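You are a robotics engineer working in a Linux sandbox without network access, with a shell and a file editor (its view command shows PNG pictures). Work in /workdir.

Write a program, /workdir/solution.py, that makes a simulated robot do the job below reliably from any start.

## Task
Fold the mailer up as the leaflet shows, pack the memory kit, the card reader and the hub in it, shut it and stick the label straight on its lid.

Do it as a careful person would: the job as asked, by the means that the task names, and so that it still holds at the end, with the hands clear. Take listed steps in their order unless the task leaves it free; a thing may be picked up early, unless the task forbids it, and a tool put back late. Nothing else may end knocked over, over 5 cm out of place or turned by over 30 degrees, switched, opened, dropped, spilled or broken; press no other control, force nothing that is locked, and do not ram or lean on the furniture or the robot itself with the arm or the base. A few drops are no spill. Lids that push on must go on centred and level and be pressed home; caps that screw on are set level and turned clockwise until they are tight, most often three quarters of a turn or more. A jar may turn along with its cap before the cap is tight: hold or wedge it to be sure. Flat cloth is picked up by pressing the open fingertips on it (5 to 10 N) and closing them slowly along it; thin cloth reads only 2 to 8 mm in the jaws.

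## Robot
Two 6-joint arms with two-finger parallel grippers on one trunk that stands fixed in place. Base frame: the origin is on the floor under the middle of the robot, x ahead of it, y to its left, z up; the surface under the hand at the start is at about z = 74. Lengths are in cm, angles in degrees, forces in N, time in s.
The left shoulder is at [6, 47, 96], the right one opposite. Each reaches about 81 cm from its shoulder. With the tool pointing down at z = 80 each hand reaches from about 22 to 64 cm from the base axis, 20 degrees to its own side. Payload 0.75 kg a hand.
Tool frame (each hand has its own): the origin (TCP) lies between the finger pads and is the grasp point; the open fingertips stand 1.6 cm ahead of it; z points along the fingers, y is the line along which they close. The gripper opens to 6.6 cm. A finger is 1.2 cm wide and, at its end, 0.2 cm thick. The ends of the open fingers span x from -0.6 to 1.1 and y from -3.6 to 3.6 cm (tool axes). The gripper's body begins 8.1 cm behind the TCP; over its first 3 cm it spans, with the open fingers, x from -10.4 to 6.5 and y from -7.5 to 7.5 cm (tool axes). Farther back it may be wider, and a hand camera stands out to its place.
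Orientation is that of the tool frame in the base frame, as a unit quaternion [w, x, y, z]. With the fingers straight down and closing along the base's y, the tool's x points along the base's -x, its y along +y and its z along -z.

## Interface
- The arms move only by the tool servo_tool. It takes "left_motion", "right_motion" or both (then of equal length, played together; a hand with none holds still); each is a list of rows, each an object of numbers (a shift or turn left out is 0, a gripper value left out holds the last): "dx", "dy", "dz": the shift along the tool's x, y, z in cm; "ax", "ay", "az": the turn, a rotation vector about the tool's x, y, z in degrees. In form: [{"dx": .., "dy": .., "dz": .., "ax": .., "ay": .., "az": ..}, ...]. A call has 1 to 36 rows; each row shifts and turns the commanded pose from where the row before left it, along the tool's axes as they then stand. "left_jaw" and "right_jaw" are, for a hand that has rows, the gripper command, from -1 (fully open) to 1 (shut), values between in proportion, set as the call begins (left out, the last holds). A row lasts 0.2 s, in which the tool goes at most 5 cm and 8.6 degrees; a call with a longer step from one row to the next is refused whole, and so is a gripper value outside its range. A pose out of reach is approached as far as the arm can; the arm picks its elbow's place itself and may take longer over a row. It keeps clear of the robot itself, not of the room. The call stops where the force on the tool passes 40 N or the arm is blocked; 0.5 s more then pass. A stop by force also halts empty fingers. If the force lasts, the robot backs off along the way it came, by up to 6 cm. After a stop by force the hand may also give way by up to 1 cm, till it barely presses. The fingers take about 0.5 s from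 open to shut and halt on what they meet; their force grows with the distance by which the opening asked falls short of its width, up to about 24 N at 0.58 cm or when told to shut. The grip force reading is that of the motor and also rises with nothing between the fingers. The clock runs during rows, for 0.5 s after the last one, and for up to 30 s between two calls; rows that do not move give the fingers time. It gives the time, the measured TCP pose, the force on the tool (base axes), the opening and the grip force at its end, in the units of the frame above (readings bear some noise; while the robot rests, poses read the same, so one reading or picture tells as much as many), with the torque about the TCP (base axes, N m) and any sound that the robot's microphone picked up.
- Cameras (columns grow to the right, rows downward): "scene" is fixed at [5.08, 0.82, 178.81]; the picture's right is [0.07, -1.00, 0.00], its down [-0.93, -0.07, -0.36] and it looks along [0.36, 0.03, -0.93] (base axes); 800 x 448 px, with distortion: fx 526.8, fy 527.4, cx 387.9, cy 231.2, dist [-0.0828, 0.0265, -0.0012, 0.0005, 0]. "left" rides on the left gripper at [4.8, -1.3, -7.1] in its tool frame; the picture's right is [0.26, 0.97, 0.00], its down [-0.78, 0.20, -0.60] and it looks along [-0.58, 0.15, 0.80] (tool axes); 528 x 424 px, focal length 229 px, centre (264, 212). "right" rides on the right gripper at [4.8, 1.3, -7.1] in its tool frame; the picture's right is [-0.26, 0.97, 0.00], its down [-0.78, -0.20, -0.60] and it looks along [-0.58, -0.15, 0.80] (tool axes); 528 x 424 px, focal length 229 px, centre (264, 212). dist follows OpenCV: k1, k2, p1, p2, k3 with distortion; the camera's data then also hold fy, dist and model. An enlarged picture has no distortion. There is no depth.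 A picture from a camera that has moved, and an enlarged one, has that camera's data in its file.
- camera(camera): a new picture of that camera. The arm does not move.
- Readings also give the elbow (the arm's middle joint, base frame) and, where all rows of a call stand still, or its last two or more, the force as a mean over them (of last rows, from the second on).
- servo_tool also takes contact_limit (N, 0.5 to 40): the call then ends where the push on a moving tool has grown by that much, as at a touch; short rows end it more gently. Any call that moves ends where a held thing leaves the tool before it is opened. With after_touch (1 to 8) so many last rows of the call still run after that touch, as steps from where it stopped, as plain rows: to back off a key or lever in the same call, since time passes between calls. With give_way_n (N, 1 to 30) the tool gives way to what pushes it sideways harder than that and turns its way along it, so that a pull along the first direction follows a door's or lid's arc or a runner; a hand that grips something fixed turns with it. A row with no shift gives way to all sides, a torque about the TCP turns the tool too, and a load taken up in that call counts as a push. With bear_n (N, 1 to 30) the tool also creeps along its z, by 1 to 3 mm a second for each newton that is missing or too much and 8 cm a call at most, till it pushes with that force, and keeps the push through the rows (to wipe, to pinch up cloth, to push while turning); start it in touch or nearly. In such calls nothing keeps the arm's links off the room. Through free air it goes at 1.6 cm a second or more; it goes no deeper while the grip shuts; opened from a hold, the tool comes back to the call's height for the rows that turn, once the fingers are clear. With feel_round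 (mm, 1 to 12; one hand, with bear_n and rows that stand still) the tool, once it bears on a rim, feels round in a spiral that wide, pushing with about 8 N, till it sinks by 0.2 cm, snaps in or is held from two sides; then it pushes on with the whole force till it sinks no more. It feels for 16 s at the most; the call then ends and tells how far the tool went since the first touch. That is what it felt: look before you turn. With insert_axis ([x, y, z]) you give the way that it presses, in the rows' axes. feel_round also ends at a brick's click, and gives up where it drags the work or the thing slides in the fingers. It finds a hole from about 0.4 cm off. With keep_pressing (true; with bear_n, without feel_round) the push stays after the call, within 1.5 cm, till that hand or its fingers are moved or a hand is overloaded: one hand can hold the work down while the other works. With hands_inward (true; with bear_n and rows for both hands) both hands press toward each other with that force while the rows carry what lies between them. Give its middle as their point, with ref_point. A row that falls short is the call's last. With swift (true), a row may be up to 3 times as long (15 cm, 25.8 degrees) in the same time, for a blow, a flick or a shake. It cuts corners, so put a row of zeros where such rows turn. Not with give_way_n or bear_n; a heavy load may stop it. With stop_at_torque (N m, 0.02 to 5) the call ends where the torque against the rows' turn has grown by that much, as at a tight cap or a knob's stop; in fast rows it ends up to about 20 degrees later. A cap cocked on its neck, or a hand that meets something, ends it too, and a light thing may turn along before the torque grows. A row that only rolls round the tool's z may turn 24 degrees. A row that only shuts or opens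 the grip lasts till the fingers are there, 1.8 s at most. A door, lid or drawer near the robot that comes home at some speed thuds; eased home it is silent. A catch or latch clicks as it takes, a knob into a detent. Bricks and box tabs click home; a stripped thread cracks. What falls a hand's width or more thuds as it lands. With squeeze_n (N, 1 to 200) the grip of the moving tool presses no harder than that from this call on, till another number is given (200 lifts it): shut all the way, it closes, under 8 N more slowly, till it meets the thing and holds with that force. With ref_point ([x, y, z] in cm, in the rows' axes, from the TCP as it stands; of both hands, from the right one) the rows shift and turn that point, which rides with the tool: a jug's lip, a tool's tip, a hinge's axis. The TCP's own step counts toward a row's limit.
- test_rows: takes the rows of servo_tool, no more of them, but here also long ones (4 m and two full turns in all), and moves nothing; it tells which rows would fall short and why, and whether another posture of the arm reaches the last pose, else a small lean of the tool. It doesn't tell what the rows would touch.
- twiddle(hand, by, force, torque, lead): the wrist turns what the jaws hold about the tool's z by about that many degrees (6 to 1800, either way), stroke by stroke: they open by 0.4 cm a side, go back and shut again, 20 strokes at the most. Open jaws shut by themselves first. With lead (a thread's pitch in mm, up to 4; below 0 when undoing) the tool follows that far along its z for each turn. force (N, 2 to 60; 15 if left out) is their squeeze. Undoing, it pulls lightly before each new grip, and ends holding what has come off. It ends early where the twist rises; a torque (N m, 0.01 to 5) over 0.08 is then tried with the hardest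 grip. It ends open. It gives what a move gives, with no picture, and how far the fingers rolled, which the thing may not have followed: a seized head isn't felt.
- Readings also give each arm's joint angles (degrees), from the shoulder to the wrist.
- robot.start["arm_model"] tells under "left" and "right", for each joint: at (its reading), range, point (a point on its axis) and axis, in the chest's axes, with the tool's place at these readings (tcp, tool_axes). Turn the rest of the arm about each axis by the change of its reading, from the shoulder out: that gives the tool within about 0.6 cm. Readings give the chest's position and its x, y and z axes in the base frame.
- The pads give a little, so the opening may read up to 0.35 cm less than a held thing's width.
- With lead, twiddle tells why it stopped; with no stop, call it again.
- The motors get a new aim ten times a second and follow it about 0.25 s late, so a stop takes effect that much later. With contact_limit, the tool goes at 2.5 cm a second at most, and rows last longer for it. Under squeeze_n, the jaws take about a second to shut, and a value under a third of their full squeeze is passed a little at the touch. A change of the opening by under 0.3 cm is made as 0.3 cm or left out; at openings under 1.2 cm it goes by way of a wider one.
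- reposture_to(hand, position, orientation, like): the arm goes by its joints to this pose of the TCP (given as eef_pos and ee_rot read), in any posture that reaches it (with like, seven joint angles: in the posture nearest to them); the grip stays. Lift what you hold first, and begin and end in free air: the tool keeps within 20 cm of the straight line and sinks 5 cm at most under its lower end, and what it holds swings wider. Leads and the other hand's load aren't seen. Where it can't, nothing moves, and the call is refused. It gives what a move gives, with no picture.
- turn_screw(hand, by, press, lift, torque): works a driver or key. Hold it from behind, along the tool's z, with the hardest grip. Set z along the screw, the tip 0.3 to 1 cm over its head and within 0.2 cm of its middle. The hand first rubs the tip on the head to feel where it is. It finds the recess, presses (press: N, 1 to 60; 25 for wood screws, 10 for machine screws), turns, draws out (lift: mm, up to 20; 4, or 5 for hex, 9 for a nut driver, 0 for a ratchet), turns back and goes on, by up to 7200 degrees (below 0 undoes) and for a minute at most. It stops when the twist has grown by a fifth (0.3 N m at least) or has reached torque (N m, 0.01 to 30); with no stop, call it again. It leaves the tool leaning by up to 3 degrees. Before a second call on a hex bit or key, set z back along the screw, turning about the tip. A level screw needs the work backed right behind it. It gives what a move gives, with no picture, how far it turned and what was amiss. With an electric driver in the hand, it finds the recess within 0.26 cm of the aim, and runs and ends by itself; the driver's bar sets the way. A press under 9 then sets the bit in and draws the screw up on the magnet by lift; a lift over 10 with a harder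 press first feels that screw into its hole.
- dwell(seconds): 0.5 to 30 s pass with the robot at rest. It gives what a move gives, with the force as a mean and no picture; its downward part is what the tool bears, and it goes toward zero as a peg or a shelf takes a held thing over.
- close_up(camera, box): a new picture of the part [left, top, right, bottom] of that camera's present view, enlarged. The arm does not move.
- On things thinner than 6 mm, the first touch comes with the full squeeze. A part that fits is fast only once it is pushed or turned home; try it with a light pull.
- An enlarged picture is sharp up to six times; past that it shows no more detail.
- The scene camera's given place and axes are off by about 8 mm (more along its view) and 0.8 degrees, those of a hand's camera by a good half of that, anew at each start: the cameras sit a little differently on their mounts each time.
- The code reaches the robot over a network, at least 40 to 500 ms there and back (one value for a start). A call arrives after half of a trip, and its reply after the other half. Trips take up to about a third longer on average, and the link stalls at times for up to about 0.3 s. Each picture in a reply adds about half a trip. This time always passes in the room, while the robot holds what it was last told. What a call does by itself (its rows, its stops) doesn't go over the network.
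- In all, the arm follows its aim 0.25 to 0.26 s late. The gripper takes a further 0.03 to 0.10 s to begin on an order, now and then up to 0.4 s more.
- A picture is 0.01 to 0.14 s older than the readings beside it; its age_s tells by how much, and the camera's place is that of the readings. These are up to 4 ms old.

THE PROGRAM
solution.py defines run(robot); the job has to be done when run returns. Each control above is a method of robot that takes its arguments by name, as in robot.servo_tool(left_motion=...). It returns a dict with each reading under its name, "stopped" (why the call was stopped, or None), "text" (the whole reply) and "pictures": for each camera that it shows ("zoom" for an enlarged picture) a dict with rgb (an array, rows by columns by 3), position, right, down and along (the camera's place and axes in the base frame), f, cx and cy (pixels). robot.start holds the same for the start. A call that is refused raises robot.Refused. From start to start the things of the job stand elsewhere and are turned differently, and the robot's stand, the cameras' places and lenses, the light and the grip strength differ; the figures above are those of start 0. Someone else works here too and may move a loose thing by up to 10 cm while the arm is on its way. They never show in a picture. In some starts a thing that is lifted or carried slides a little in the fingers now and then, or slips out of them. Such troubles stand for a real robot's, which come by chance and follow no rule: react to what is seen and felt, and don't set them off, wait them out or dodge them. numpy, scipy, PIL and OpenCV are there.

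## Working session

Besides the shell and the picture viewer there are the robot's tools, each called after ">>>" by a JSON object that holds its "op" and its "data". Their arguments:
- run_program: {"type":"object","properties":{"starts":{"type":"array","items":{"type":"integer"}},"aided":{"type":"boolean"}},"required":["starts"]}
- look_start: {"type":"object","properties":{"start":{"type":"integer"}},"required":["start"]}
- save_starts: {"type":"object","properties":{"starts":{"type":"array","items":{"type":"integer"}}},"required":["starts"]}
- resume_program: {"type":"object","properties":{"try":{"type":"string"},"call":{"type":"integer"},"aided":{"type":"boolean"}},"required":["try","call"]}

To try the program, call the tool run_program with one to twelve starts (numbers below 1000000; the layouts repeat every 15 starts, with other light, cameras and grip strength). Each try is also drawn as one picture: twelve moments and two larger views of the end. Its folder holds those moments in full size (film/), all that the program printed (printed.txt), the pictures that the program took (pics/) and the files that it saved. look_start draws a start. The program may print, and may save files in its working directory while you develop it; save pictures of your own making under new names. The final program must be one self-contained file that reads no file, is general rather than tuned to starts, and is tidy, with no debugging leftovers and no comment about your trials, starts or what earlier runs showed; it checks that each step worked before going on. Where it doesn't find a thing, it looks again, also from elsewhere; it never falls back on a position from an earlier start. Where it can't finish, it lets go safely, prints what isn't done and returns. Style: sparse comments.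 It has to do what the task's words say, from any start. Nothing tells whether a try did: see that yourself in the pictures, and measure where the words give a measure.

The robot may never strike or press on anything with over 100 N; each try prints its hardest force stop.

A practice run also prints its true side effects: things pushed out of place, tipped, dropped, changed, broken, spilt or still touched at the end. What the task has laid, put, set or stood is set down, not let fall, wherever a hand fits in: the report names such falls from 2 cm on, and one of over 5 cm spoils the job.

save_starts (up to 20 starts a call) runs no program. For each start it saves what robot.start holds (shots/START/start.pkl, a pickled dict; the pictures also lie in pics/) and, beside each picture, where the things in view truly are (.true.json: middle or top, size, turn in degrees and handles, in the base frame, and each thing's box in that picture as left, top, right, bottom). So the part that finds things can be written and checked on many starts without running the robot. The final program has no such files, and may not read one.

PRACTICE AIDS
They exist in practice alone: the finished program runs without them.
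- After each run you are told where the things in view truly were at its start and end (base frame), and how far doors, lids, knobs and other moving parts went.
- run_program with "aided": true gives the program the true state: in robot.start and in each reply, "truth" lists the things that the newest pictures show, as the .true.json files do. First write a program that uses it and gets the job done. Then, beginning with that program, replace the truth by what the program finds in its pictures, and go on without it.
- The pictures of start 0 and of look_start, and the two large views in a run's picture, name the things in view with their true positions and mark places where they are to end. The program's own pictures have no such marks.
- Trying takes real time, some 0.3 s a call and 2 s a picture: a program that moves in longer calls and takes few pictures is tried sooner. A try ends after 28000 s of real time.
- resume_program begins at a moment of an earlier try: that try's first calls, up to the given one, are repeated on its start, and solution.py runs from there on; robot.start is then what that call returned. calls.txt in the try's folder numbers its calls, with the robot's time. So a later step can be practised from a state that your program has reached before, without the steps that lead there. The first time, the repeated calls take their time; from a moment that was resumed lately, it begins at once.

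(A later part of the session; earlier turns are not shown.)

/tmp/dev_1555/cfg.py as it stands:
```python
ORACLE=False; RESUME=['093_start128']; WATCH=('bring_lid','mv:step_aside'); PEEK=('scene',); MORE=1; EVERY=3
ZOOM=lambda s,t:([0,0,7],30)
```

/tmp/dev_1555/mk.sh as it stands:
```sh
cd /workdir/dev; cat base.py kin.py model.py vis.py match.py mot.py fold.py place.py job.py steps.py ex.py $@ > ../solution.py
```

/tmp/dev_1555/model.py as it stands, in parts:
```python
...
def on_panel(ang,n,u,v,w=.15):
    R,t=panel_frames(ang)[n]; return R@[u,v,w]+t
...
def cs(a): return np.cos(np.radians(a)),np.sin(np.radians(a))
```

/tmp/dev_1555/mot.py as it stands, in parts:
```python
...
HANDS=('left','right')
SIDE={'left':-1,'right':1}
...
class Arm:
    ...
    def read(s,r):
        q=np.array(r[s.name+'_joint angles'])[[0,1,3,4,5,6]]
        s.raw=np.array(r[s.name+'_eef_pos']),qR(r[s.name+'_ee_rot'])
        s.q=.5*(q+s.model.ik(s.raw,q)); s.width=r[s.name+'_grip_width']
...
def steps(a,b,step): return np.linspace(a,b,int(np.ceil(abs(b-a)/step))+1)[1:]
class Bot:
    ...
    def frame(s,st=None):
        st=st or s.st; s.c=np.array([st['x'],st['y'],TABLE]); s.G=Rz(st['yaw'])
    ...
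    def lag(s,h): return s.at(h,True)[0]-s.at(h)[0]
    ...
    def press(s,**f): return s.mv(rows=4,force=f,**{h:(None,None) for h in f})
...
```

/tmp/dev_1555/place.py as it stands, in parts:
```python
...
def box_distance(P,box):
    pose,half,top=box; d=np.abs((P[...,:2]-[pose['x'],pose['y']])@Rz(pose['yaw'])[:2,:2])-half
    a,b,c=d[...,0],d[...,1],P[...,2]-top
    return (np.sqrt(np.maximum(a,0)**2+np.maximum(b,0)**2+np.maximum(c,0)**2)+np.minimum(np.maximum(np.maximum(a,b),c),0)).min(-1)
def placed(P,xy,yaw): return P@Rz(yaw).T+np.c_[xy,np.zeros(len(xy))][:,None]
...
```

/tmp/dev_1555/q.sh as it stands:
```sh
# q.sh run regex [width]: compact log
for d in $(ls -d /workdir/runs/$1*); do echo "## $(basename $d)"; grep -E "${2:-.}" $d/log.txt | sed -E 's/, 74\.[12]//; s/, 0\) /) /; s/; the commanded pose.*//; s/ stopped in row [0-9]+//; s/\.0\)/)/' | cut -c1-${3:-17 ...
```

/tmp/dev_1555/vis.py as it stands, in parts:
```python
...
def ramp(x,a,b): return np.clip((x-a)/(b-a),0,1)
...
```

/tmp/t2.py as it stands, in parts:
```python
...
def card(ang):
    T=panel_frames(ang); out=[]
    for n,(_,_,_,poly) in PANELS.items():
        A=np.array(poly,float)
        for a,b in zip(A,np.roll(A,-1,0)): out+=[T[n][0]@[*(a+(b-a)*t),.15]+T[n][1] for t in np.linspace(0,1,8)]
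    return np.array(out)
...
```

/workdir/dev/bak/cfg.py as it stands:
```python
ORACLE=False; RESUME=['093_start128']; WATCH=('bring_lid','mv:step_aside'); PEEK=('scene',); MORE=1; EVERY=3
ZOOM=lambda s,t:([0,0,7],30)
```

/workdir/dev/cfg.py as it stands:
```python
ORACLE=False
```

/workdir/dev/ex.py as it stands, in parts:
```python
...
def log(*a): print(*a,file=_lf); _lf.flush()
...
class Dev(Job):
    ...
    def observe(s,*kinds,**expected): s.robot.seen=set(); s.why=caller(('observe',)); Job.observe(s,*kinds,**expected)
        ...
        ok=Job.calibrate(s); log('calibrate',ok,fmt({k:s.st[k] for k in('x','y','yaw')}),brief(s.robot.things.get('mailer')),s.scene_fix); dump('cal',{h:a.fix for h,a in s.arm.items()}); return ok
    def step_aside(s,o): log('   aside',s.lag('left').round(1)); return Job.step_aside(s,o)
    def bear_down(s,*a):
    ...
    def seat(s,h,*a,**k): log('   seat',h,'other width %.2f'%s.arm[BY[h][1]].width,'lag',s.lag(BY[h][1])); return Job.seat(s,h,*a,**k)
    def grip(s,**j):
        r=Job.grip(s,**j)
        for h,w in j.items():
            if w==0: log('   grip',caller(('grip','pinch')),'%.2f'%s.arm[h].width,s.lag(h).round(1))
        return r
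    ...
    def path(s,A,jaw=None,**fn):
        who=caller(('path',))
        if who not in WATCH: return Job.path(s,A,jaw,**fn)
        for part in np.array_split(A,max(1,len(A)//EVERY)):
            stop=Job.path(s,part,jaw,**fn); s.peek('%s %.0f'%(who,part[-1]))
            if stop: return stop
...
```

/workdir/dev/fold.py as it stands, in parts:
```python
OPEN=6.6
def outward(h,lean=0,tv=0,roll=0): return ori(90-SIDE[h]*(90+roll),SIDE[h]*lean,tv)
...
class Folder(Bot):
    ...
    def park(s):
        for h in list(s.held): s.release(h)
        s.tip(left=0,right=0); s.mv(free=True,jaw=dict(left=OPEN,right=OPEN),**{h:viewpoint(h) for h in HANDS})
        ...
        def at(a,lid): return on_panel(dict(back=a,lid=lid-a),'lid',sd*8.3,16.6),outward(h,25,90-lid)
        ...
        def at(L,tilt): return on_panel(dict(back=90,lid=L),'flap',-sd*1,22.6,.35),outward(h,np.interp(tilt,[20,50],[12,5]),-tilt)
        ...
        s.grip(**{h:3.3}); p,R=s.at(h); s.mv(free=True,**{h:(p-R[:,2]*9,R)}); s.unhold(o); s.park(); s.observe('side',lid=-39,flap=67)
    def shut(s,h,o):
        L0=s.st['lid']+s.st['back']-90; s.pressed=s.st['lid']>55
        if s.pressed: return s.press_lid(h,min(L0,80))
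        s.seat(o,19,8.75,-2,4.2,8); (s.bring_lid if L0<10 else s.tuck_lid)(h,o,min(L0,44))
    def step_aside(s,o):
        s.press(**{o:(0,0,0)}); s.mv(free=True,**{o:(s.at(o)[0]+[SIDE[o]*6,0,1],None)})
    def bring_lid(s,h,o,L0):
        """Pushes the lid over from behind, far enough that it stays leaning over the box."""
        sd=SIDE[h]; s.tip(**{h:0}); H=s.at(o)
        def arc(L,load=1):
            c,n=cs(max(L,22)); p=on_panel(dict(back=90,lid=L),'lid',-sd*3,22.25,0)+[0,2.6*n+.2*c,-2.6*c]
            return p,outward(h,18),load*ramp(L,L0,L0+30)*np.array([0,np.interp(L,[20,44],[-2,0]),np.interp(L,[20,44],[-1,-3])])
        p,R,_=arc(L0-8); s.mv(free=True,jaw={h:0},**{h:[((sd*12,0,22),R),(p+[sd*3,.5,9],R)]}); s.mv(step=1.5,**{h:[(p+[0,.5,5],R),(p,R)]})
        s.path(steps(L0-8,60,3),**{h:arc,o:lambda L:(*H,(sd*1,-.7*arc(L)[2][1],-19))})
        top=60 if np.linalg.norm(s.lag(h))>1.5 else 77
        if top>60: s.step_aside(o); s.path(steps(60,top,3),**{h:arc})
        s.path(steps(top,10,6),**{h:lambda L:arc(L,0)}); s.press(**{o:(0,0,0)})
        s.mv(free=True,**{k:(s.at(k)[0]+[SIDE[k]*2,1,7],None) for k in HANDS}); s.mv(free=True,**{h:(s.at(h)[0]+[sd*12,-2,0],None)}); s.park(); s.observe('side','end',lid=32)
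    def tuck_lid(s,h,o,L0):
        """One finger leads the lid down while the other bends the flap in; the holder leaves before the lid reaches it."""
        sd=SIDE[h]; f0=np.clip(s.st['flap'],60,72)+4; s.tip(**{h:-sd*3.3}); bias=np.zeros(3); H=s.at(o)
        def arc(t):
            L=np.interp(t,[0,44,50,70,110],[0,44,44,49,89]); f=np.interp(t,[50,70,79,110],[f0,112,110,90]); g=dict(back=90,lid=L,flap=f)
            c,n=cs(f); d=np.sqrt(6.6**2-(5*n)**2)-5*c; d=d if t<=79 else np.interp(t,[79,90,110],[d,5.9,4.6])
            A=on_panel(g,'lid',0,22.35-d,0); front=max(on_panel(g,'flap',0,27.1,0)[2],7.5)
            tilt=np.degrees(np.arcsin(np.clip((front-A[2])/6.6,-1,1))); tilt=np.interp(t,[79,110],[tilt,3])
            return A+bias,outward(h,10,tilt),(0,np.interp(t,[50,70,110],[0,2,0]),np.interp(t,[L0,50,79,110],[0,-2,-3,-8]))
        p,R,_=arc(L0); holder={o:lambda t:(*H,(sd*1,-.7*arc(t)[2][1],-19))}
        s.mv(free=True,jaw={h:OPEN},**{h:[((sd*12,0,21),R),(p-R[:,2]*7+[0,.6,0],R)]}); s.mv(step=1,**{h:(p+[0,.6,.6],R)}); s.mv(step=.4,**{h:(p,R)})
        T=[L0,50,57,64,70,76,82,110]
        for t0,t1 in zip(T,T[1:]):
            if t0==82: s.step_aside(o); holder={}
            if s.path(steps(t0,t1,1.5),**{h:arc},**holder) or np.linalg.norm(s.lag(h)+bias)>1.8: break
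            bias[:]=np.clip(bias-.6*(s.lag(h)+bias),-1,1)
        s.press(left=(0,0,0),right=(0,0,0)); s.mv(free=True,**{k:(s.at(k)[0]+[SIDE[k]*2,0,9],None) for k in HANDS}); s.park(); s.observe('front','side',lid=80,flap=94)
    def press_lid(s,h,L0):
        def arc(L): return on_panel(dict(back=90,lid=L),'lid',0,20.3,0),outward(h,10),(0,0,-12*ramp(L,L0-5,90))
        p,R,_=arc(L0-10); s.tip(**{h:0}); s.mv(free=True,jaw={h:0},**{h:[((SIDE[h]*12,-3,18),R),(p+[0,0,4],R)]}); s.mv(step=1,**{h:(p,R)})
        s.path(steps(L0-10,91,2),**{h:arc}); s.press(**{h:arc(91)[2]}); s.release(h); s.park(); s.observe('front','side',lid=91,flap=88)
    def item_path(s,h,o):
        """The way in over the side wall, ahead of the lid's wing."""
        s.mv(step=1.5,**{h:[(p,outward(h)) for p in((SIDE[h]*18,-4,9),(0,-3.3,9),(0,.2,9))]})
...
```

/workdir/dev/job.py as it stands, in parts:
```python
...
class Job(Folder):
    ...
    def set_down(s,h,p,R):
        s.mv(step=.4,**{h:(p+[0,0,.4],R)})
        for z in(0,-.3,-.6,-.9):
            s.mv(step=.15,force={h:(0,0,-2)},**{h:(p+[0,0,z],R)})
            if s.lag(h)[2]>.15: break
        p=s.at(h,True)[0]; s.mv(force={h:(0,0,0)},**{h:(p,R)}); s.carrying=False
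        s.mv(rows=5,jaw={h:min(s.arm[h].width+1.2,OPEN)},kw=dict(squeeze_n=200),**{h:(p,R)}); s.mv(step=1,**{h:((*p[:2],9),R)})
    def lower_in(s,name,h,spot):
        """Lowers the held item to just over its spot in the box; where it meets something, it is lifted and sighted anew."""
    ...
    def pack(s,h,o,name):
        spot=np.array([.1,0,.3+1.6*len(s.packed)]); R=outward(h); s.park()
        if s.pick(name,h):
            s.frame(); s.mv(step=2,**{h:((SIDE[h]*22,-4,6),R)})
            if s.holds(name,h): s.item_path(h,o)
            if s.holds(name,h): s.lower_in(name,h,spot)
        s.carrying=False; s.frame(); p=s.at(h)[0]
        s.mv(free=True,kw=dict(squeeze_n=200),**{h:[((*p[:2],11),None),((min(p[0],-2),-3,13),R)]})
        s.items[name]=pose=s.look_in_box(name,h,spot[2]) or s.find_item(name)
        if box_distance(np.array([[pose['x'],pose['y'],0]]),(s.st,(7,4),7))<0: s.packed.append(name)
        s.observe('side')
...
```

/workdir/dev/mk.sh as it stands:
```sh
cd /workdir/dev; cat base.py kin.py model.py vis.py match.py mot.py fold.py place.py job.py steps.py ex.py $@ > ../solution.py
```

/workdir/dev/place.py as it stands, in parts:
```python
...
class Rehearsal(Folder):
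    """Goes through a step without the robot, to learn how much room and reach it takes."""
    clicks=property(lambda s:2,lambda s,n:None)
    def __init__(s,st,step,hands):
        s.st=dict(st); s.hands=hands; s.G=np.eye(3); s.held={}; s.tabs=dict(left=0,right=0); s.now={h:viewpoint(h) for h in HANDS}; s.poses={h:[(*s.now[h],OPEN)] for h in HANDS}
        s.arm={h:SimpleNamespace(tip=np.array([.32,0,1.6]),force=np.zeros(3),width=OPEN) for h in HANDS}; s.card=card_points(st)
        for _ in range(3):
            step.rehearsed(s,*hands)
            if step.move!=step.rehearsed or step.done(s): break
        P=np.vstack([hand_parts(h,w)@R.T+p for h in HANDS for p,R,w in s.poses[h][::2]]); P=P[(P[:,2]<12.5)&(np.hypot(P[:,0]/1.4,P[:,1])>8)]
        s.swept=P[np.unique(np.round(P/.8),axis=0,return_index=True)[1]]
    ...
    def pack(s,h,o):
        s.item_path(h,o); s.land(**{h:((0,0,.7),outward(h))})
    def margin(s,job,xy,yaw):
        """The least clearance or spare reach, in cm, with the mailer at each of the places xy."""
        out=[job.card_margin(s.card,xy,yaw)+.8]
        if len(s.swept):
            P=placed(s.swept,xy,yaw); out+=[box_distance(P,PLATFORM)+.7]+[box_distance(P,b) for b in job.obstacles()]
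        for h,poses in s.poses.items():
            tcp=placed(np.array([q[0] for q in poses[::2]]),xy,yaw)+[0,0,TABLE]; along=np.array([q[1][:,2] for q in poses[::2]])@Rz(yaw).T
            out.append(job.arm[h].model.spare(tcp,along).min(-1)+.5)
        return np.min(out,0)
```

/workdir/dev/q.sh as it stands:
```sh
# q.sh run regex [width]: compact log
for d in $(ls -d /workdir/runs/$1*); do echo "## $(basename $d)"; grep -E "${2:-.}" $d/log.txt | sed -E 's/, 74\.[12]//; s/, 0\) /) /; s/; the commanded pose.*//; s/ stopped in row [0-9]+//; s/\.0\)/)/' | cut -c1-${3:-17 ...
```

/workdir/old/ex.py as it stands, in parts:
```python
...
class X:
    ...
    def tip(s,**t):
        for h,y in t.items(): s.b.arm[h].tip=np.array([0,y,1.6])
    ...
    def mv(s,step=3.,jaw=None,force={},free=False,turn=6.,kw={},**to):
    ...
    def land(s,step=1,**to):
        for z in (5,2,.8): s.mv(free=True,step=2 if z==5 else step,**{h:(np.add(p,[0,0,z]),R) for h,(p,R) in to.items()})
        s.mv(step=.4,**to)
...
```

View /tmp/m.png

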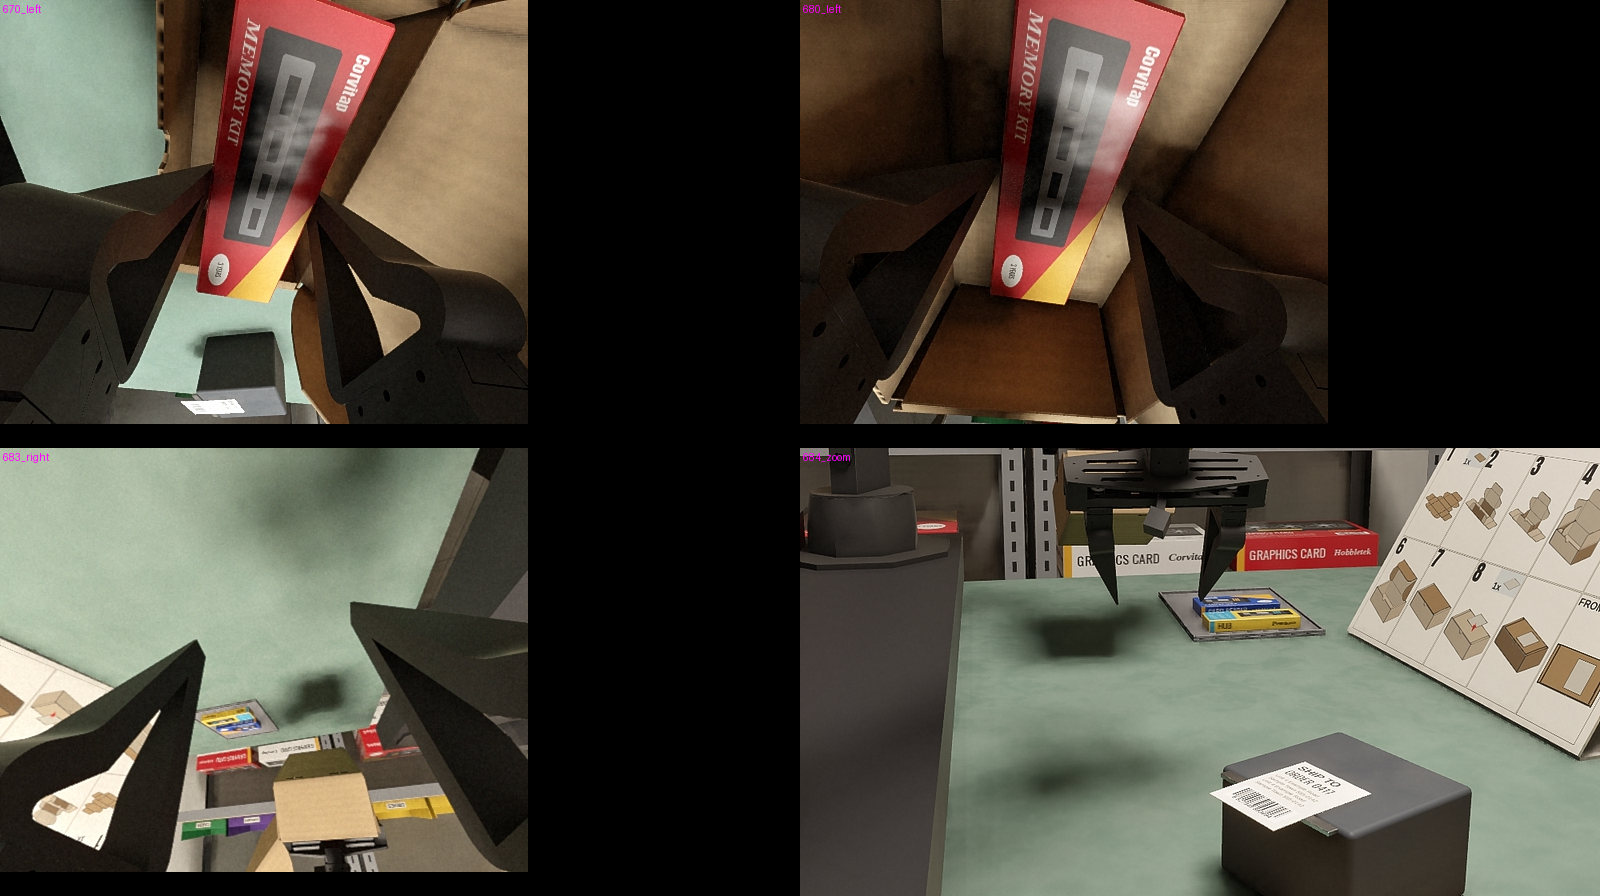

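```bash
cd /workdir/dev; python - <<'E'
def sub(f,a,b,n=1):
    t=open(f).read(); assert t.count(a)==n,(f,a,t.count(a)); open(f,'w').write(t.replace(a,b))
t=open('fold.py').read(); a=t.index("    def shut(s,h,o):"); b=t.index("    def tuck_lid(")
t=t[:a]+'''    def shut(s,h,o):
        L0=s.st['lid']+s.st['back']-90; s.pressed=s.st['lid']>55
        if s.pressed: s.press_lid(h,min(L0,80))
        elif L0>14: s.tuck_lid(h,o,min(L0,44))
        else: s.bring_lid(h,o,L0)
    def step_aside(s,o):
        s.press(**{o:(0,0,0)}); s.mv(free=True,**{o:(s.at(o)[0]+[SIDE[o]*6,0,1],None)})
    def bring_lid(s,h,o,L0):
        """Pushes the lid over from behind, so far that it stays leaning over the box; the holder leaves before the wing reaches it."""
        sd=SIDE[h]; s.seat(o,17,8.5,-3.6,1.6,8); s.tip(**{h:0}); H=s.at(o)
        def arc(L,load=1):
            c,n=cs(max(L,22)); d=np.interp(L,[32,60],[2.6,3.1]); p=on_panel(dict(back=90,lid=L),'lid',-sd*1.5,22.25,0)+[0,d*n+.2*c,-d*c]
            return p,outward(h,18),load*ramp(L,L0,L0+30)*np.array([0,np.interp(L,[15,32],[-2,0]),np.interp(L,[15,32],[-1,-3])])
        p,R,_=arc(L0-8); s.mv(free=True,jaw={h:0},**{h:[((sd*12,0,22),R),(p+[sd*3,.5,9],R)]}); s.mv(step=1.5,**{h:[(p+[0,.5,5],R),(p,R)]})
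        s.path(steps(L0-8,32,3),**{h:arc,o:lambda L:(*H,(sd*1,-.7*arc(L)[2][1],-17))}); top=32
        while top<77 and np.linalg.norm(s.lag(h))<1.5:
            if top==32: s.step_aside(o)
            s.path(steps(top,top+15,2.5),**{h:arc}); top+=15
        s.path(steps(top,10,6),**{h:lambda L:arc(L,0)}); s.press(**{o:(0,0,0)})
        s.mv(free=True,**{k:(s.at(k)[0]+[SIDE[k]*2,1,7],None) for k in HANDS}); s.mv(free=True,**{h:(s.at(h)[0]+[sd*12,-2,0],None)}); s.park(); s.observe('side','end',lid=32)
'''+t[b:]
open('fold.py','w').write(t)
sub('fold.py',"sd=SIDE[h]; f0=np.clip(s.st['flap'],60,72)+4;","sd=SIDE[h]; s.seat(o,19,8.75,-2,4.2,8); f0=np.clip(s.st['flap'],60,72)+4;")
sub('job.py',"""        s.mv(rows=5,jaw={h:min(s.arm[h].width+1.2,OPEN)},kw=dict(squeeze_n=200),**{h:(p,R)}); s.mv(step=1,**{h:((*p[:2],9),R)})
""","""        # opened any wider, the fingers would wedge between the box's walls
        s.mv(rows=5,jaw={h:s.arm[h].width+.7},kw=dict(squeeze_n=200),**{h:(p,R)}); s.mv(step=.5,**{h:(p+[0,0,2],R)})
        s.grip(**{h:3.5}); s.mv(step=1.5,**{h:((*p[:2],9),R)})
""")
sub('job.py',"s.frame(); s.mv(step=2,**{h:((SIDE[h]*22,-4,6),R)})","s.frame(); u,v,_=s.at(h)[0]; s.mv(step=2,**{h:[((min(u,-23),v,6),None),((-22,-4,6),R)]})")
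sub('place.py',"        s.item_path(h,o); s.land(","        s.picks=True; s.item_path(h,o); s.land(")
sub('place.py',"    clicks=property(lambda s:2,lambda s,n:None)","    clicks=property(lambda s:2,lambda s,n:None); picks=False")
sub('place.py',"        if len(s.swept):","        if s.picks: out.append(box_distance(placed(s.card[s.card[:,2]>8],xy,yaw),(job.tray,PICKING_ROOM,30))+1)\n        if len(s.swept):")
sub('place.py',"PLACES=","PICKING_ROOM=11,15\nPLACES=")
sub('ex.py',"    def step_aside(s,o):","    def set_down(s,h,p,R): w=s.arm[h].width; Job.set_down(s,h,p,R); log('   set_down %.2f'%w)\n    def step_aside(s,o):")
E
sh mk.sh cfg.py; (python dry.py 0 1 2 3 4 5 6 > /tmp/d1.txt 2>&1 &  python dry.py 7 8 9 10 11 12 13 14 > /tmp/d2.txt 2>&1; wait); cat /tmp/d1.txt /tmp/d2.txt | sed -E 's/(hold|prise_lid|raise_lid|haul_back|fold_ear|tuck_ears|fold_wing|set_down|bring_lid|tuck_lid):[0-9]+( (card[lr]|hands) [0-9.]+)+(; |$)//g'
```

```text
0 1095s  (40,5,-90) (33,-11,-86) (37,-1,-90) (37,12,-90) 
    
1 1084s  (40,6,-90) (33,-1,-98) (35,6,-86) 
    bear_down:37 jumpr -39.4; 
2 1092s  (40,0,-90) (32,0,-98) (37,0,-90) (32,6,-86) 
    bear_down:37 jumpr -41.9; 
3 1109s  (40,6,-90) (33,10,-94) (37,2,-90) (36,10,-90) (35,7,-86) 
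    
4 1125s  (39,9,-94) (33,11,-94) (36,3,-90) (31,8,-86) 
    seat:193 jumpr -26.0; pick_label:192 jumpr -28.6
5 1115s  (40,6,-90) (33,11,-94) (37,2,-90) (32,9,-86) 
    
6 1127s  (40,6,-90) (33,11,-94) (36,3,-90) (37,5,-90) (31,9,-94) (37,12,-90) 
    carry:100 cardl 0.4; carry:101 cardl 0.7; pick_label:192 platr 1.0
7 1137s  (39,7,-94) (33,11,-94) (34,4,-98) (35,11,-86) (31,11,-94) (33,8,-86) 
    
8 1105s  (40,-8,-90) (37,-11,-94) (36,4,-90) (36,14,-90) 
    seat:193 jumpr -26.1; 
9 1107s  (40,2,-90) (33,11,-94) (37,2,-90) (31,3,-86) 
    
10 1134s  (38,-10,-98) (37,-11,-94) (32,-6,-78) (31,-8,-82) (31,-1,-90) (31,3,-86) 
    front_wall:52 platl 1.1; 
11 1094s  (40,-1,-90) (33,-11,-86) (37,2,-90) (37,12,-90) 
    
12 1091s  (40,6,-90) (33,11,-94) (37,2,-90) (37,12,-90) 
    
13 1135s  (39,7,-90) (33,11,-94) (35,4,-94) (39,10,-90) (31,10,-94) (33,8,-86) 
    park:17 shortr -3.0; take_views:21 shortr -3.0; 
14 1098s  (40,0,-90) (33,-1,-98) (35,7,-86) 
    bear_down:37 jumpr -39.4; 
```

```bash
cd /workdir/dev; echo "ORACLE=False; RESUME=['104_start140']; UNTIL=16" > cfg.py; sh mk.sh cfg.py
```

```text
(no output)
```

>>> {"op": "resume_program", "data": {"try": "runs/104_start140", "call": 660, "aided": true}}

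```text
start 140: the program ran to its end; ended at 1284 s after 80 calls; force stops 0; side effects: none; picture: runs/105_start140/film.png
truly, at the start (base frame, cm): mailer middle [34.3, 8.9, 74.1], turned -129.0 degrees; memory kit middle [45.7, 40.2, 75.2], turned 146.0 degrees; mailer inside top [34.6, 8.6, 74.3], turned -129.0 degrees; card reader middle [50.0, 46.5, 75.2], turned 146.0 degrees; hub middle [54.2, 52.8, 75.2], turned 146.0 degrees; label middle [45.6, -25.8, 81.5], turned -100.0 degrees; mailer right outer wall middle [26.4, -1.0, 74.1], turned to -0.0 degrees (shut 90.0, open 0.0); mailer right wall top middle [24.2, -3.8, 74.1], turned to 0.0 degrees (shut 90.0, open 0.0); mailer right front ear middle [20.5, 5.3, 74.1], turned to -0.0 degrees (shut 90.0, open 0.0); mailer right back ear middle [33.8, -5.3, 74.1], turned to 0.0 degrees (shut 90.0, open 0.0); mailer right inner wall middle [22.0, -6.5, 74.1], turned to 0.0 degrees (shut 90.0, open 0.0); mailer front wall middle [27.5, 14.3, 74.1], turned to 0.0 degrees (shut 90.0, open 0.0); mailer back wall middle [41.0, 3.5, 74.1], turned to -0.0 degrees (shut 90.0, open 0.0); mailer left front ear middle [34.7, 23.1, 74.1], turned to -0.0 degrees (shut 90.0, open 0.0); mailer right lid wing middle [41.0, -10.1, 74.1], turned to 0.0 degrees (shut 90.0, open 0.0); mailer lid middle [47.7, -1.8, 74.1], turned to -0.0 degrees (shut 90.0, open 0.0)
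truly, at the end (base frame, cm): label middle [45.6, -25.8, 81.5], turned -100.0 degrees; mailer right wall top middle [33.1, -2.3, 80.6], turned to 94.4 degrees (shut 90.0, open 0.0); mailer left wall top middle [30.7, 15.6, 80.6], turned to 93.8 degrees (shut 90.0, open 0.0); mailer right outer wall middle [33.1, -2.6, 77.4], turned to 89.6 degrees (shut 90.0, open 0.0); mailer right front ear middle [30.0, -2.7, 77.3], turned to 89.5 degrees (shut 90.0, open 0.0); mailer left outer wall middle [30.6, 15.9, 77.4], turned to 89.6 degrees (shut 90.0, open 0.0); mailer right lid wing middle [33.1, -1.5, 78.0], turned to 90.3 degrees (shut 90.0, open 0.0); mailer left lid wing middle [30.9, 14.7, 78.0], turned to 92.0 degrees (shut 90.0, open 0.0); mailer right inner wall middle [33.0, -1.9, 77.4], turned to 85.0 degrees (shut 90.0, open 0.0); mailer left inner wall middle [30.7, 15.2, 77.4], turned to 85.6 degrees (shut 90.0, open 0.0); mailer lid middle [31.9, 6.6, 80.4], turned to 91.4 degrees (shut 90.0, open 0.0); mailer front wall middle [26.5, 5.9, 77.4], turned to 89.3 degrees (shut 90.0, open 0.0); mailer tuck flap middle [26.8, 5.9, 77.3], turned to 88.2 degrees (shut 90.0, open 0.0); mailer back wall middle [37.1, 7.3, 77.4], turned to 91.1 degrees (shut 90.0, open 0.0); label feeder middle [49.8, -26.5, 77.7], turned -100.0 degrees; order tray middle [50.0, 46.5, 74.4], turned 146.0 degrees
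truly, parts that move: mailer right outer wall turns from 90 (shut) to 0 (open) degrees: -0 at the start, -0 to 90.3 on the way, 89.6 at the end; mailer right wall top turns from 90 (shut) to 0 (open) degrees: 0 at the start, -0.1 to 98.3 on the way, 94.4 at the end; mailer right front ear turns from 90 (shut) to 0 (open) degrees: -0 at the start, -22.3 to 168.2 on the way, 89.5 at the end; mailer right back ear turns from 90 (shut) to 0 (open) degrees: 0 at the start, -50.9 to 163 on the way, 89.5 at the end; mailer right inner wall turns from 90 (shut) to 0 (open) degrees: 0 at the start, -0.1 to 106.5 on the way, 85 at the end; mailer front wall turns from 90 (shut) to 0 (open) degrees: 0 at the start, 0 to 144.6 on the way, 89.3 at the end; mailer back wall turns from 90 (shut) to 0 (open) degrees: -0 at the start, -0 to 112.2 on the way, 91.1 at the end; mailer left front ear turns from 90 (shut) to 0 (open) degrees: -0 at the start, -22.3 to 164.7 on the way, 89.5 at the end
```

```bash
cd /workdir/dev; sh q.sh 105 . 200
```

```text
## 105_start140
resume 104_start140 23 0.7
== 23 [15] shutting the lid call 660 t1134
   seat right other width 6.60 lag [0.03 0.07 0.02]
   aside [-0.2  0.3 -0.6]
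  bring_lid t1191 (33.5, 6.9, -84) d(-0.4 -0.4 0.1) lid=(31) topR=94(69) innerR=85(96)
== 24 [15] shutting the lid call 686 t1191
   seat right other width 6.58 lag [-0.11  0.01 -0.13]
   aside [-0.2  1.2  0.4]
  tuck_lid t1247 (31.8, 6.8, -83) d(-0.5 -0.4 0.2) lid=(68) flap=(97) topR=94(69) innerR=85(96)
== 25 [15] shutting the lid call 719 t1247
  press_lid t1278 (31.9, 6.6, -82) d(-0.5 -0.4 -0.6) lid=(86) flap=(88) topR=94(69) innerR=85(96)
STUCK until
```

```bash
cd /workdir/dev; echo "ORACLE=False" > cfg.py; sh mk.sh cfg.py; cp *.py bak/
```

```text
(no output)
```

>>> {"op": "run_program", "data": {"starts": [151,153,154,155,156,157,158,159,160,161,162,163], "aided": true}}

```text
start 151: the program ran to its end; ended at 1366 s after 801 calls; force stops 0; side effects: none; picture: runs/106_start151/film.png
truly, at the start (base frame, cm): mailer middle [36.8, 7.6, 74.1], turned -113.0 degrees; memory kit middle [42.0, 39.2, 75.2], turned 92.0 degrees; mailer inside top [37.2, 7.4, 74.3], turned -113.0 degrees; card reader middle [49.6, 39.4, 75.2], turned 92.0 degrees; hub middle [57.2, 39.7, 75.2], turned 92.0 degrees; label middle [43.1, -29.7, 81.5], turned -119.0 degrees; mailer right front ear middle [24.5, 0.4, 74.1], turned to -0.0 degrees (shut 90.0, open 0.0); mailer right outer wall middle [31.9, -4.0, 74.1], turned to -0.0 degrees (shut 90.0, open 0.0); mailer right wall top middle [30.5, -7.3, 74.1], turned to 0.0 degrees (shut 90.0, open 0.0); mailer front wall middle [28.8, 10.9, 74.1], turned to 0.0 degrees (shut 90.0, open 0.0); mailer right inner wall middle [29.1, -10.6, 74.1], turned to 0.0 degrees (shut 90.0, open 0.0); mailer right back ear middle [40.2, -6.2, 74.1], turned to 0.0 degrees (shut 90.0, open 0.0); mailer back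 wall middle [44.8, 4.2, 74.1], turned to -0.0 degrees (shut 90.0, open 0.0); mailer left front ear middle [33.4, 21.4, 74.1], turned to -0.0 degrees (shut 90.0, open 0.0); mailer right lid wing middle [48.5, -8.8, 74.1], turned to 0.0 degrees (shut 90.0, open 0.0); mailer left outer wall middle [41.7, 19.2, 74.1], turned to -0.0 degrees (shut 90.0, open 0.0)
truly, at the end (base frame, cm): mailer middle [32.4, 4.3, 74.1], turned -79.0 degrees; label middle [33.1, 3.7, 80.6], turned -80.0 degrees; mailer right wall top middle [34.1, -4.6, 80.6], turned to 93.8 degrees (shut 90.0, open 0.0); mailer left wall top middle [30.7, 13.1, 80.6], turned to 94.2 degrees (shut 90.0, open 0.0); mailer right outer wall middle [34.1, -4.9, 77.4], turned to 89.6 degrees (shut 90.0, open 0.0); mailer left outer wall middle [30.7, 13.5, 77.4], turned to 89.6 degrees (shut 90.0, open 0.0); mailer right lid wing middle [34.1, -3.8, 78.0], turned to 89.8 degrees (shut 90.0, open 0.0); mailer left lid wing middle [31.0, 12.3, 78.0], turned to 91.4 degrees (shut 90.0, open 0.0); mailer right inner wall middle [34.0, -4.2, 77.4], turned to 85.6 degrees (shut 90.0, open 0.0); mailer left inner wall middle [30.8, 12.8, 77.4], turned to 85.2 degrees (shut 90.0, open 0.0); mailer lid middle [32.4, 4.3, 80.4], turned to 91.5 degrees (shut 90.0, open 0.0); mailer front wall middle [27.1, 3.3, 77.4], turned to 89.4 degrees (shut 90.0, open 0.0); mailer tuck flap middle [27.3, 3.3, 77.3], turned to 88.1 degrees (shut 90.0, open 0.0); mailer back wall middle [37.6, 5.3, 77.4], turned to 91.0 degrees (shut 90.0, open 0.0); label feeder middle [46.9, -31.8, 77.7], turned -119.0 degrees; order tray middle [49.6, 39.4, 74.4], turned 92.0 degrees
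truly, parts that move: mailer right front ear turns from 90 (shut) to 0 (open) degrees: -0 at the start, -41.1 to 169.3 on the way, 89.5 at the end; mailer right outer wall turns from 90 (shut) to 0 (open) degrees: -0 at the start, -0 to 90.4 on the way, 89.6 at the end; mailer right wall top turns from 90 (shut) to 0 (open) degrees: 0 at the start, -0.4 to 98.3 on the way, 93.8 at the end; mailer front wall turns from 90 (shut) to 0 (open) degrees: 0 at the start, 0 to 150.7 on the way, 89.4 at the end; mailer right inner wall turns from 90 (shut) to 0 (open) degrees: 0 at the start, 0 to 113.9 on the way, 85.6 at the end; mailer right back ear turns from 90 (shut) to 0 (open) degrees: 0 at the start, -78.8 to 162.5 on the way, 89.6 at the end; mailer back wall turns from 90 (shut) to 0 (open) degrees: -0 at the start, -0 to 113.7 on the way, 91 at the end; mailer left front ear turns from 90 (shut) to 0 (open) degrees: -0 at the start, -41.1 to 172 on the way, 89.5 at the end

start 153: the program ran to its end; ended at 2189 s after 1084 calls; force stops 9, the hardest at 48 N; side effects: post mailer left side is still touched; picture: runs/106_start153/film.png
truly, at the start (base frame, cm): mailer middle [35.4, 11.3, 74.1], turned -87.0 degrees; memory kit middle [45.4, 42.0, 75.2], turned 82.0 degrees; mailer inside top [35.8, 11.3, 74.3], turned -87.0 degrees; card reader middle [52.9, 40.9, 75.2], turned 82.0 degrees; hub middle [60.5, 39.9, 75.2], turned 82.0 degrees; label middle [32.9, -32.3, 81.5], turned -95.0 degrees; mailer left inner wall middle [34.5, 31.0, 74.1], turned to 0.0 degrees (shut 90.0, open 0.0); mailer left wall top middle [34.6, 27.5, 74.1], turned to 0.0 degrees (shut 90.0, open 0.0); mailer right front ear middle [27.4, -0.4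, 74.1], turned to -0.0 degrees (shut 90.0, open 0.0); mailer left outer wall middle [34.8, 23.9, 74.1], turned to -0.0 degrees (shut 90.0, open 0.0); mailer left front ear middle [26.3, 22.3, 74.1], turned to -0.0 degrees (shut 90.0, open 0.0); mailer right outer wall middle [35.9, -1.3, 74.1], turned to -0.0 degrees (shut 90.0, open 0.0); mailer right wall top middle [36.1, -4.8, 74.1], turned to 0.0 degrees (shut 90.0, open 0.0); mailer right inner wall middle [36.2, -8.4, 74.1], turned to 0.0 degrees (shut 90.0, open 0.0); mailer front wall middle [26.7, 10.9, 74.1], turned to 0.0 degrees (shut 90.0, open 0.0); mailer left back ear middle [43.3, 23.1, 74.1], turned to 0.0 degrees (shut 90.0, open 0.0)
truly, at the end (base frame, cm): mailer middle [31.0, -11.3, 79.5], turned -97.0 degrees; memory kit middle [45.4, 42.0, 75.2], turned 82.0 degrees; mailer inside top [31.2, -11.3, 79.1], turned -97.0 degrees; card reader middle [52.9, 40.9, 75.2], turned 82.0 degrees; hub middle [60.5, 39.9, 75.2], turned 82.0 degrees; label middle [32.9, -32.3, 81.5], turned -95.0 degrees; mailer left outer wall middle [35.4, -2.4, 79.5], turned to 89.6 degrees (shut 90.0, open 0.0); mailer left lid wing middle [44.0, -2.2, 74.3], turned to 1.1 degrees (shut 90.0, open 0.0); mailer lid middle [42.7, -12.7, 74.2], turned to -1.8 degrees (shut 90.0, open 0.0); mailer front wall middle [34.2, -11.7, 84.9], turned to 91.1 degrees (shut 90.0, open 0.0); mailer tuck flap middle [50.7, -13.7, 74.2], turned to 1.4 degrees (shut 90.0, open 0.0); mailer right front ear middle [33.0, -20.6, 82.5], turned to 89.1 degrees (shut 90.0, open 0.0); mailer right outer wall middle [32.2, -22.8, 79.5], turned to 52.2 degrees (shut 90.0, open 0.0); mailer right inner wall middle [36.5, -22.2, 79.5], turned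 to 69.0 degrees (shut 90.0, open 0.0); mailer right wall top middle [34.8, -25.1, 79.5], turned to 41.6 degrees (shut 90.0, open 0.0); mailer right lid wing middle [41.4, -23.2, 74.2], turned to 0.4 degrees (shut 90.0, open 0.0)
truly, parts that move: mailer left inner wall turns from 90 (shut) to 0 (open) degrees: 0 at the start, 0 to 105.2 on the way, 85.5 at the end; mailer left wall top turns from 90 (shut) to 0 (open) degrees: 0 at the start, 0 to 97.5 on the way, 93.8 at the end; mailer right front ear turns from 90 (shut) to 0 (open) degrees: -0 at the start, -17.6 to 172 on the way, 89.1 at the end; mailer left outer wall turns from 90 (shut) to 0 (open) degrees: -0 at the start, -0 to 90.5 on the way, 89.6 at the end; mailer left front ear turns from 90 (shut) to 0 (open) degrees: -0 at the start, -17.6 to 169.6 on the way, 89.5 at the end; mailer right outer wall turns from 90 (shut) to 0 (open) degrees: -0 at the start, -0 to 90.4 on the way, 52.2 at the end; mailer right wall top turns from 90 (shut) to 0 (open) degrees: 0 at the start, 0 to 75.7 on the way, 41.6 at the end; mailer right inner wall turns from 90 (shut) to 0 (open) degrees: 0 at the start, 0 to 123.1 on the way, 69 at the end

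start 154: the program ran to its end; ended at 1434 s after 889 calls; force stops 0; side effects: none; picture: runs/106_start154/film.png
truly, at the start (base frame, cm): mailer middle [37.6, 14.1, 74.1], turned -63.0 degrees; memory kit middle [42.9, 51.1, 75.2], turned -125.0 degrees; mailer inside top [38.0, 14.3, 74.3], turned -63.0 degrees; card reader middle [36.7, 55.5, 75.2], turned -125.0 degrees; hub middle [30.5, 59.9, 75.2], turned -125.0 degrees; label middle [43.4, -23.0, 81.5], turned -122.0 degrees; mailer right front ear middle [35.3, 0.1, 74.1], turned to -0.0 degrees (shut 90.0, open 0.0); mailer front wall middle [30.0, 10.1, 74.1], turned to 0.0 degrees (shut 90.0, open 0.0); mailer right outer wall middle [43.4, 2.9, 74.1], turned to -0.0 degrees (shut 90.0, open 0.0); mailer right wall top middle [45.1, -0.3, 74.1], turned to 0.0 degrees (shut 90.0, open 0.0); mailer left front ear middle [24.8, 20.3, 74.1], turned to -0.0 degrees (shut 90.0, open 0.0); mailer right inner wall middle [46.7, -3.4, 74.1], turned to 0.0 degrees (shut 90.0, open 0.0); order tray middle [36.7, 55.5, 74.4], turned -125.0 degrees; mailer left lid wing middle [48.0, 31.4, 74.1], turned to 0.0 degrees (shut 90.0, open 0.0); mailer left back ear middle [39.9, 28.1, 74.1], turned to 0.0 degrees (shut 90.0, open 0.0); mailer left inner wall middle [28.6, 31.6, 74.1], turned to 0.0 degrees (shut 90.0, open 0.0)
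truly, at the end (base frame, cm): mailer middle [32.4, 5.4, 74.1], turned -84.0 degrees; label middle [33.1, 4.7, 80.6], turned -84.0 degrees; mailer right wall top middle [33.2, -3.5, 80.6], turned to 93.9 degrees (shut 90.0, open 0.0); mailer left wall top middle [31.5, 14.4, 80.6], turned to 93.6 degrees (shut 90.0, open 0.0); mailer right outer wall middle [33.3, -3.9, 77.4], turned to 89.6 degrees (shut 90.0, open 0.0); mailer left outer wall middle [31.5, 14.8, 77.4], turned to 89.6 degrees (shut 90.0, open 0.0); mailer right lid wing middle [33.3, -2.7, 78.0], turned to 90.0 degrees (shut 90.0, open 0.0); mailer left lid wing middle [31.7, 13.6, 78.0], turned to 90.9 degrees (shut 90.0, open 0.0); mailer right inner wall middle [33.2, -3.2, 77.4], turned to 85.4 degrees (shut 90.0, open 0.0); mailer left inner wall middle [31.5, 14.0, 77.4], turned to 85.8 degrees (shut 90.0, open 0.0); mailer lid middle [32.4, 5.4, 80.4], turned to 91.5 degrees (shut 90.0, open 0.0); mailer front wall middle [26.9, 4.9, 77.4], turned to 89.4 degrees (shut 90.0, open 0.0); mailer back wall middle [37.7, 6.0, 77.4], turned to 91.0 degrees (shut 90.0, open 0.0); label feeder middle [47.0, -25.3, 77.7], turned -122.0 degrees; order tray middle [36.7, 55.5, 74.4], turned -125.0 degrees
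truly, parts that move: mailer right front ear turns from 90 (shut) to 0 (open) degrees: -0 at the start, -10.5 to 172 on the way, 89.5 at the end; mailer front wall turns from 90 (shut) to 0 (open) degrees: 0 at the start, 0 to 140 on the way, 89.4 at the end; mailer right outer wall turns from 90 (shut) to 0 (open) degrees: -0 at the start, -0.8 to 90.4 on the way, 89.6 at the end; mailer right wall top turns from 90 (shut) to 0 (open) degrees: 0 at the start, -0.8 to 98.5 on the way, 93.9 at the end; mailer left front ear turns from 90 (shut) to 0 (open) degrees: -0 at the start, -10.5 to 166.8 on the way, 89.5 at the end; mailer right inner wall turns from 90 (shut) to 0 (open) degrees: 0 at the start, 0 to 103.1 on the way, 85.4 at the end; mailer left lid wing turns from 90 (shut) to 0 (open) degrees: 0 at the start, -1.5 to 172 on the way, 90.9 at the end; mailer left back ear turns from 90 (shut) to 0 (open) degrees: 0 at the start, -77.9 to 161.4 on the way, 89.5 at the end

start 155: the program ran to its end; ended at 1257 s after 809 calls; force stops 1, the hardest at 40 N; side effects: none; picture: runs/106_start155/film.png
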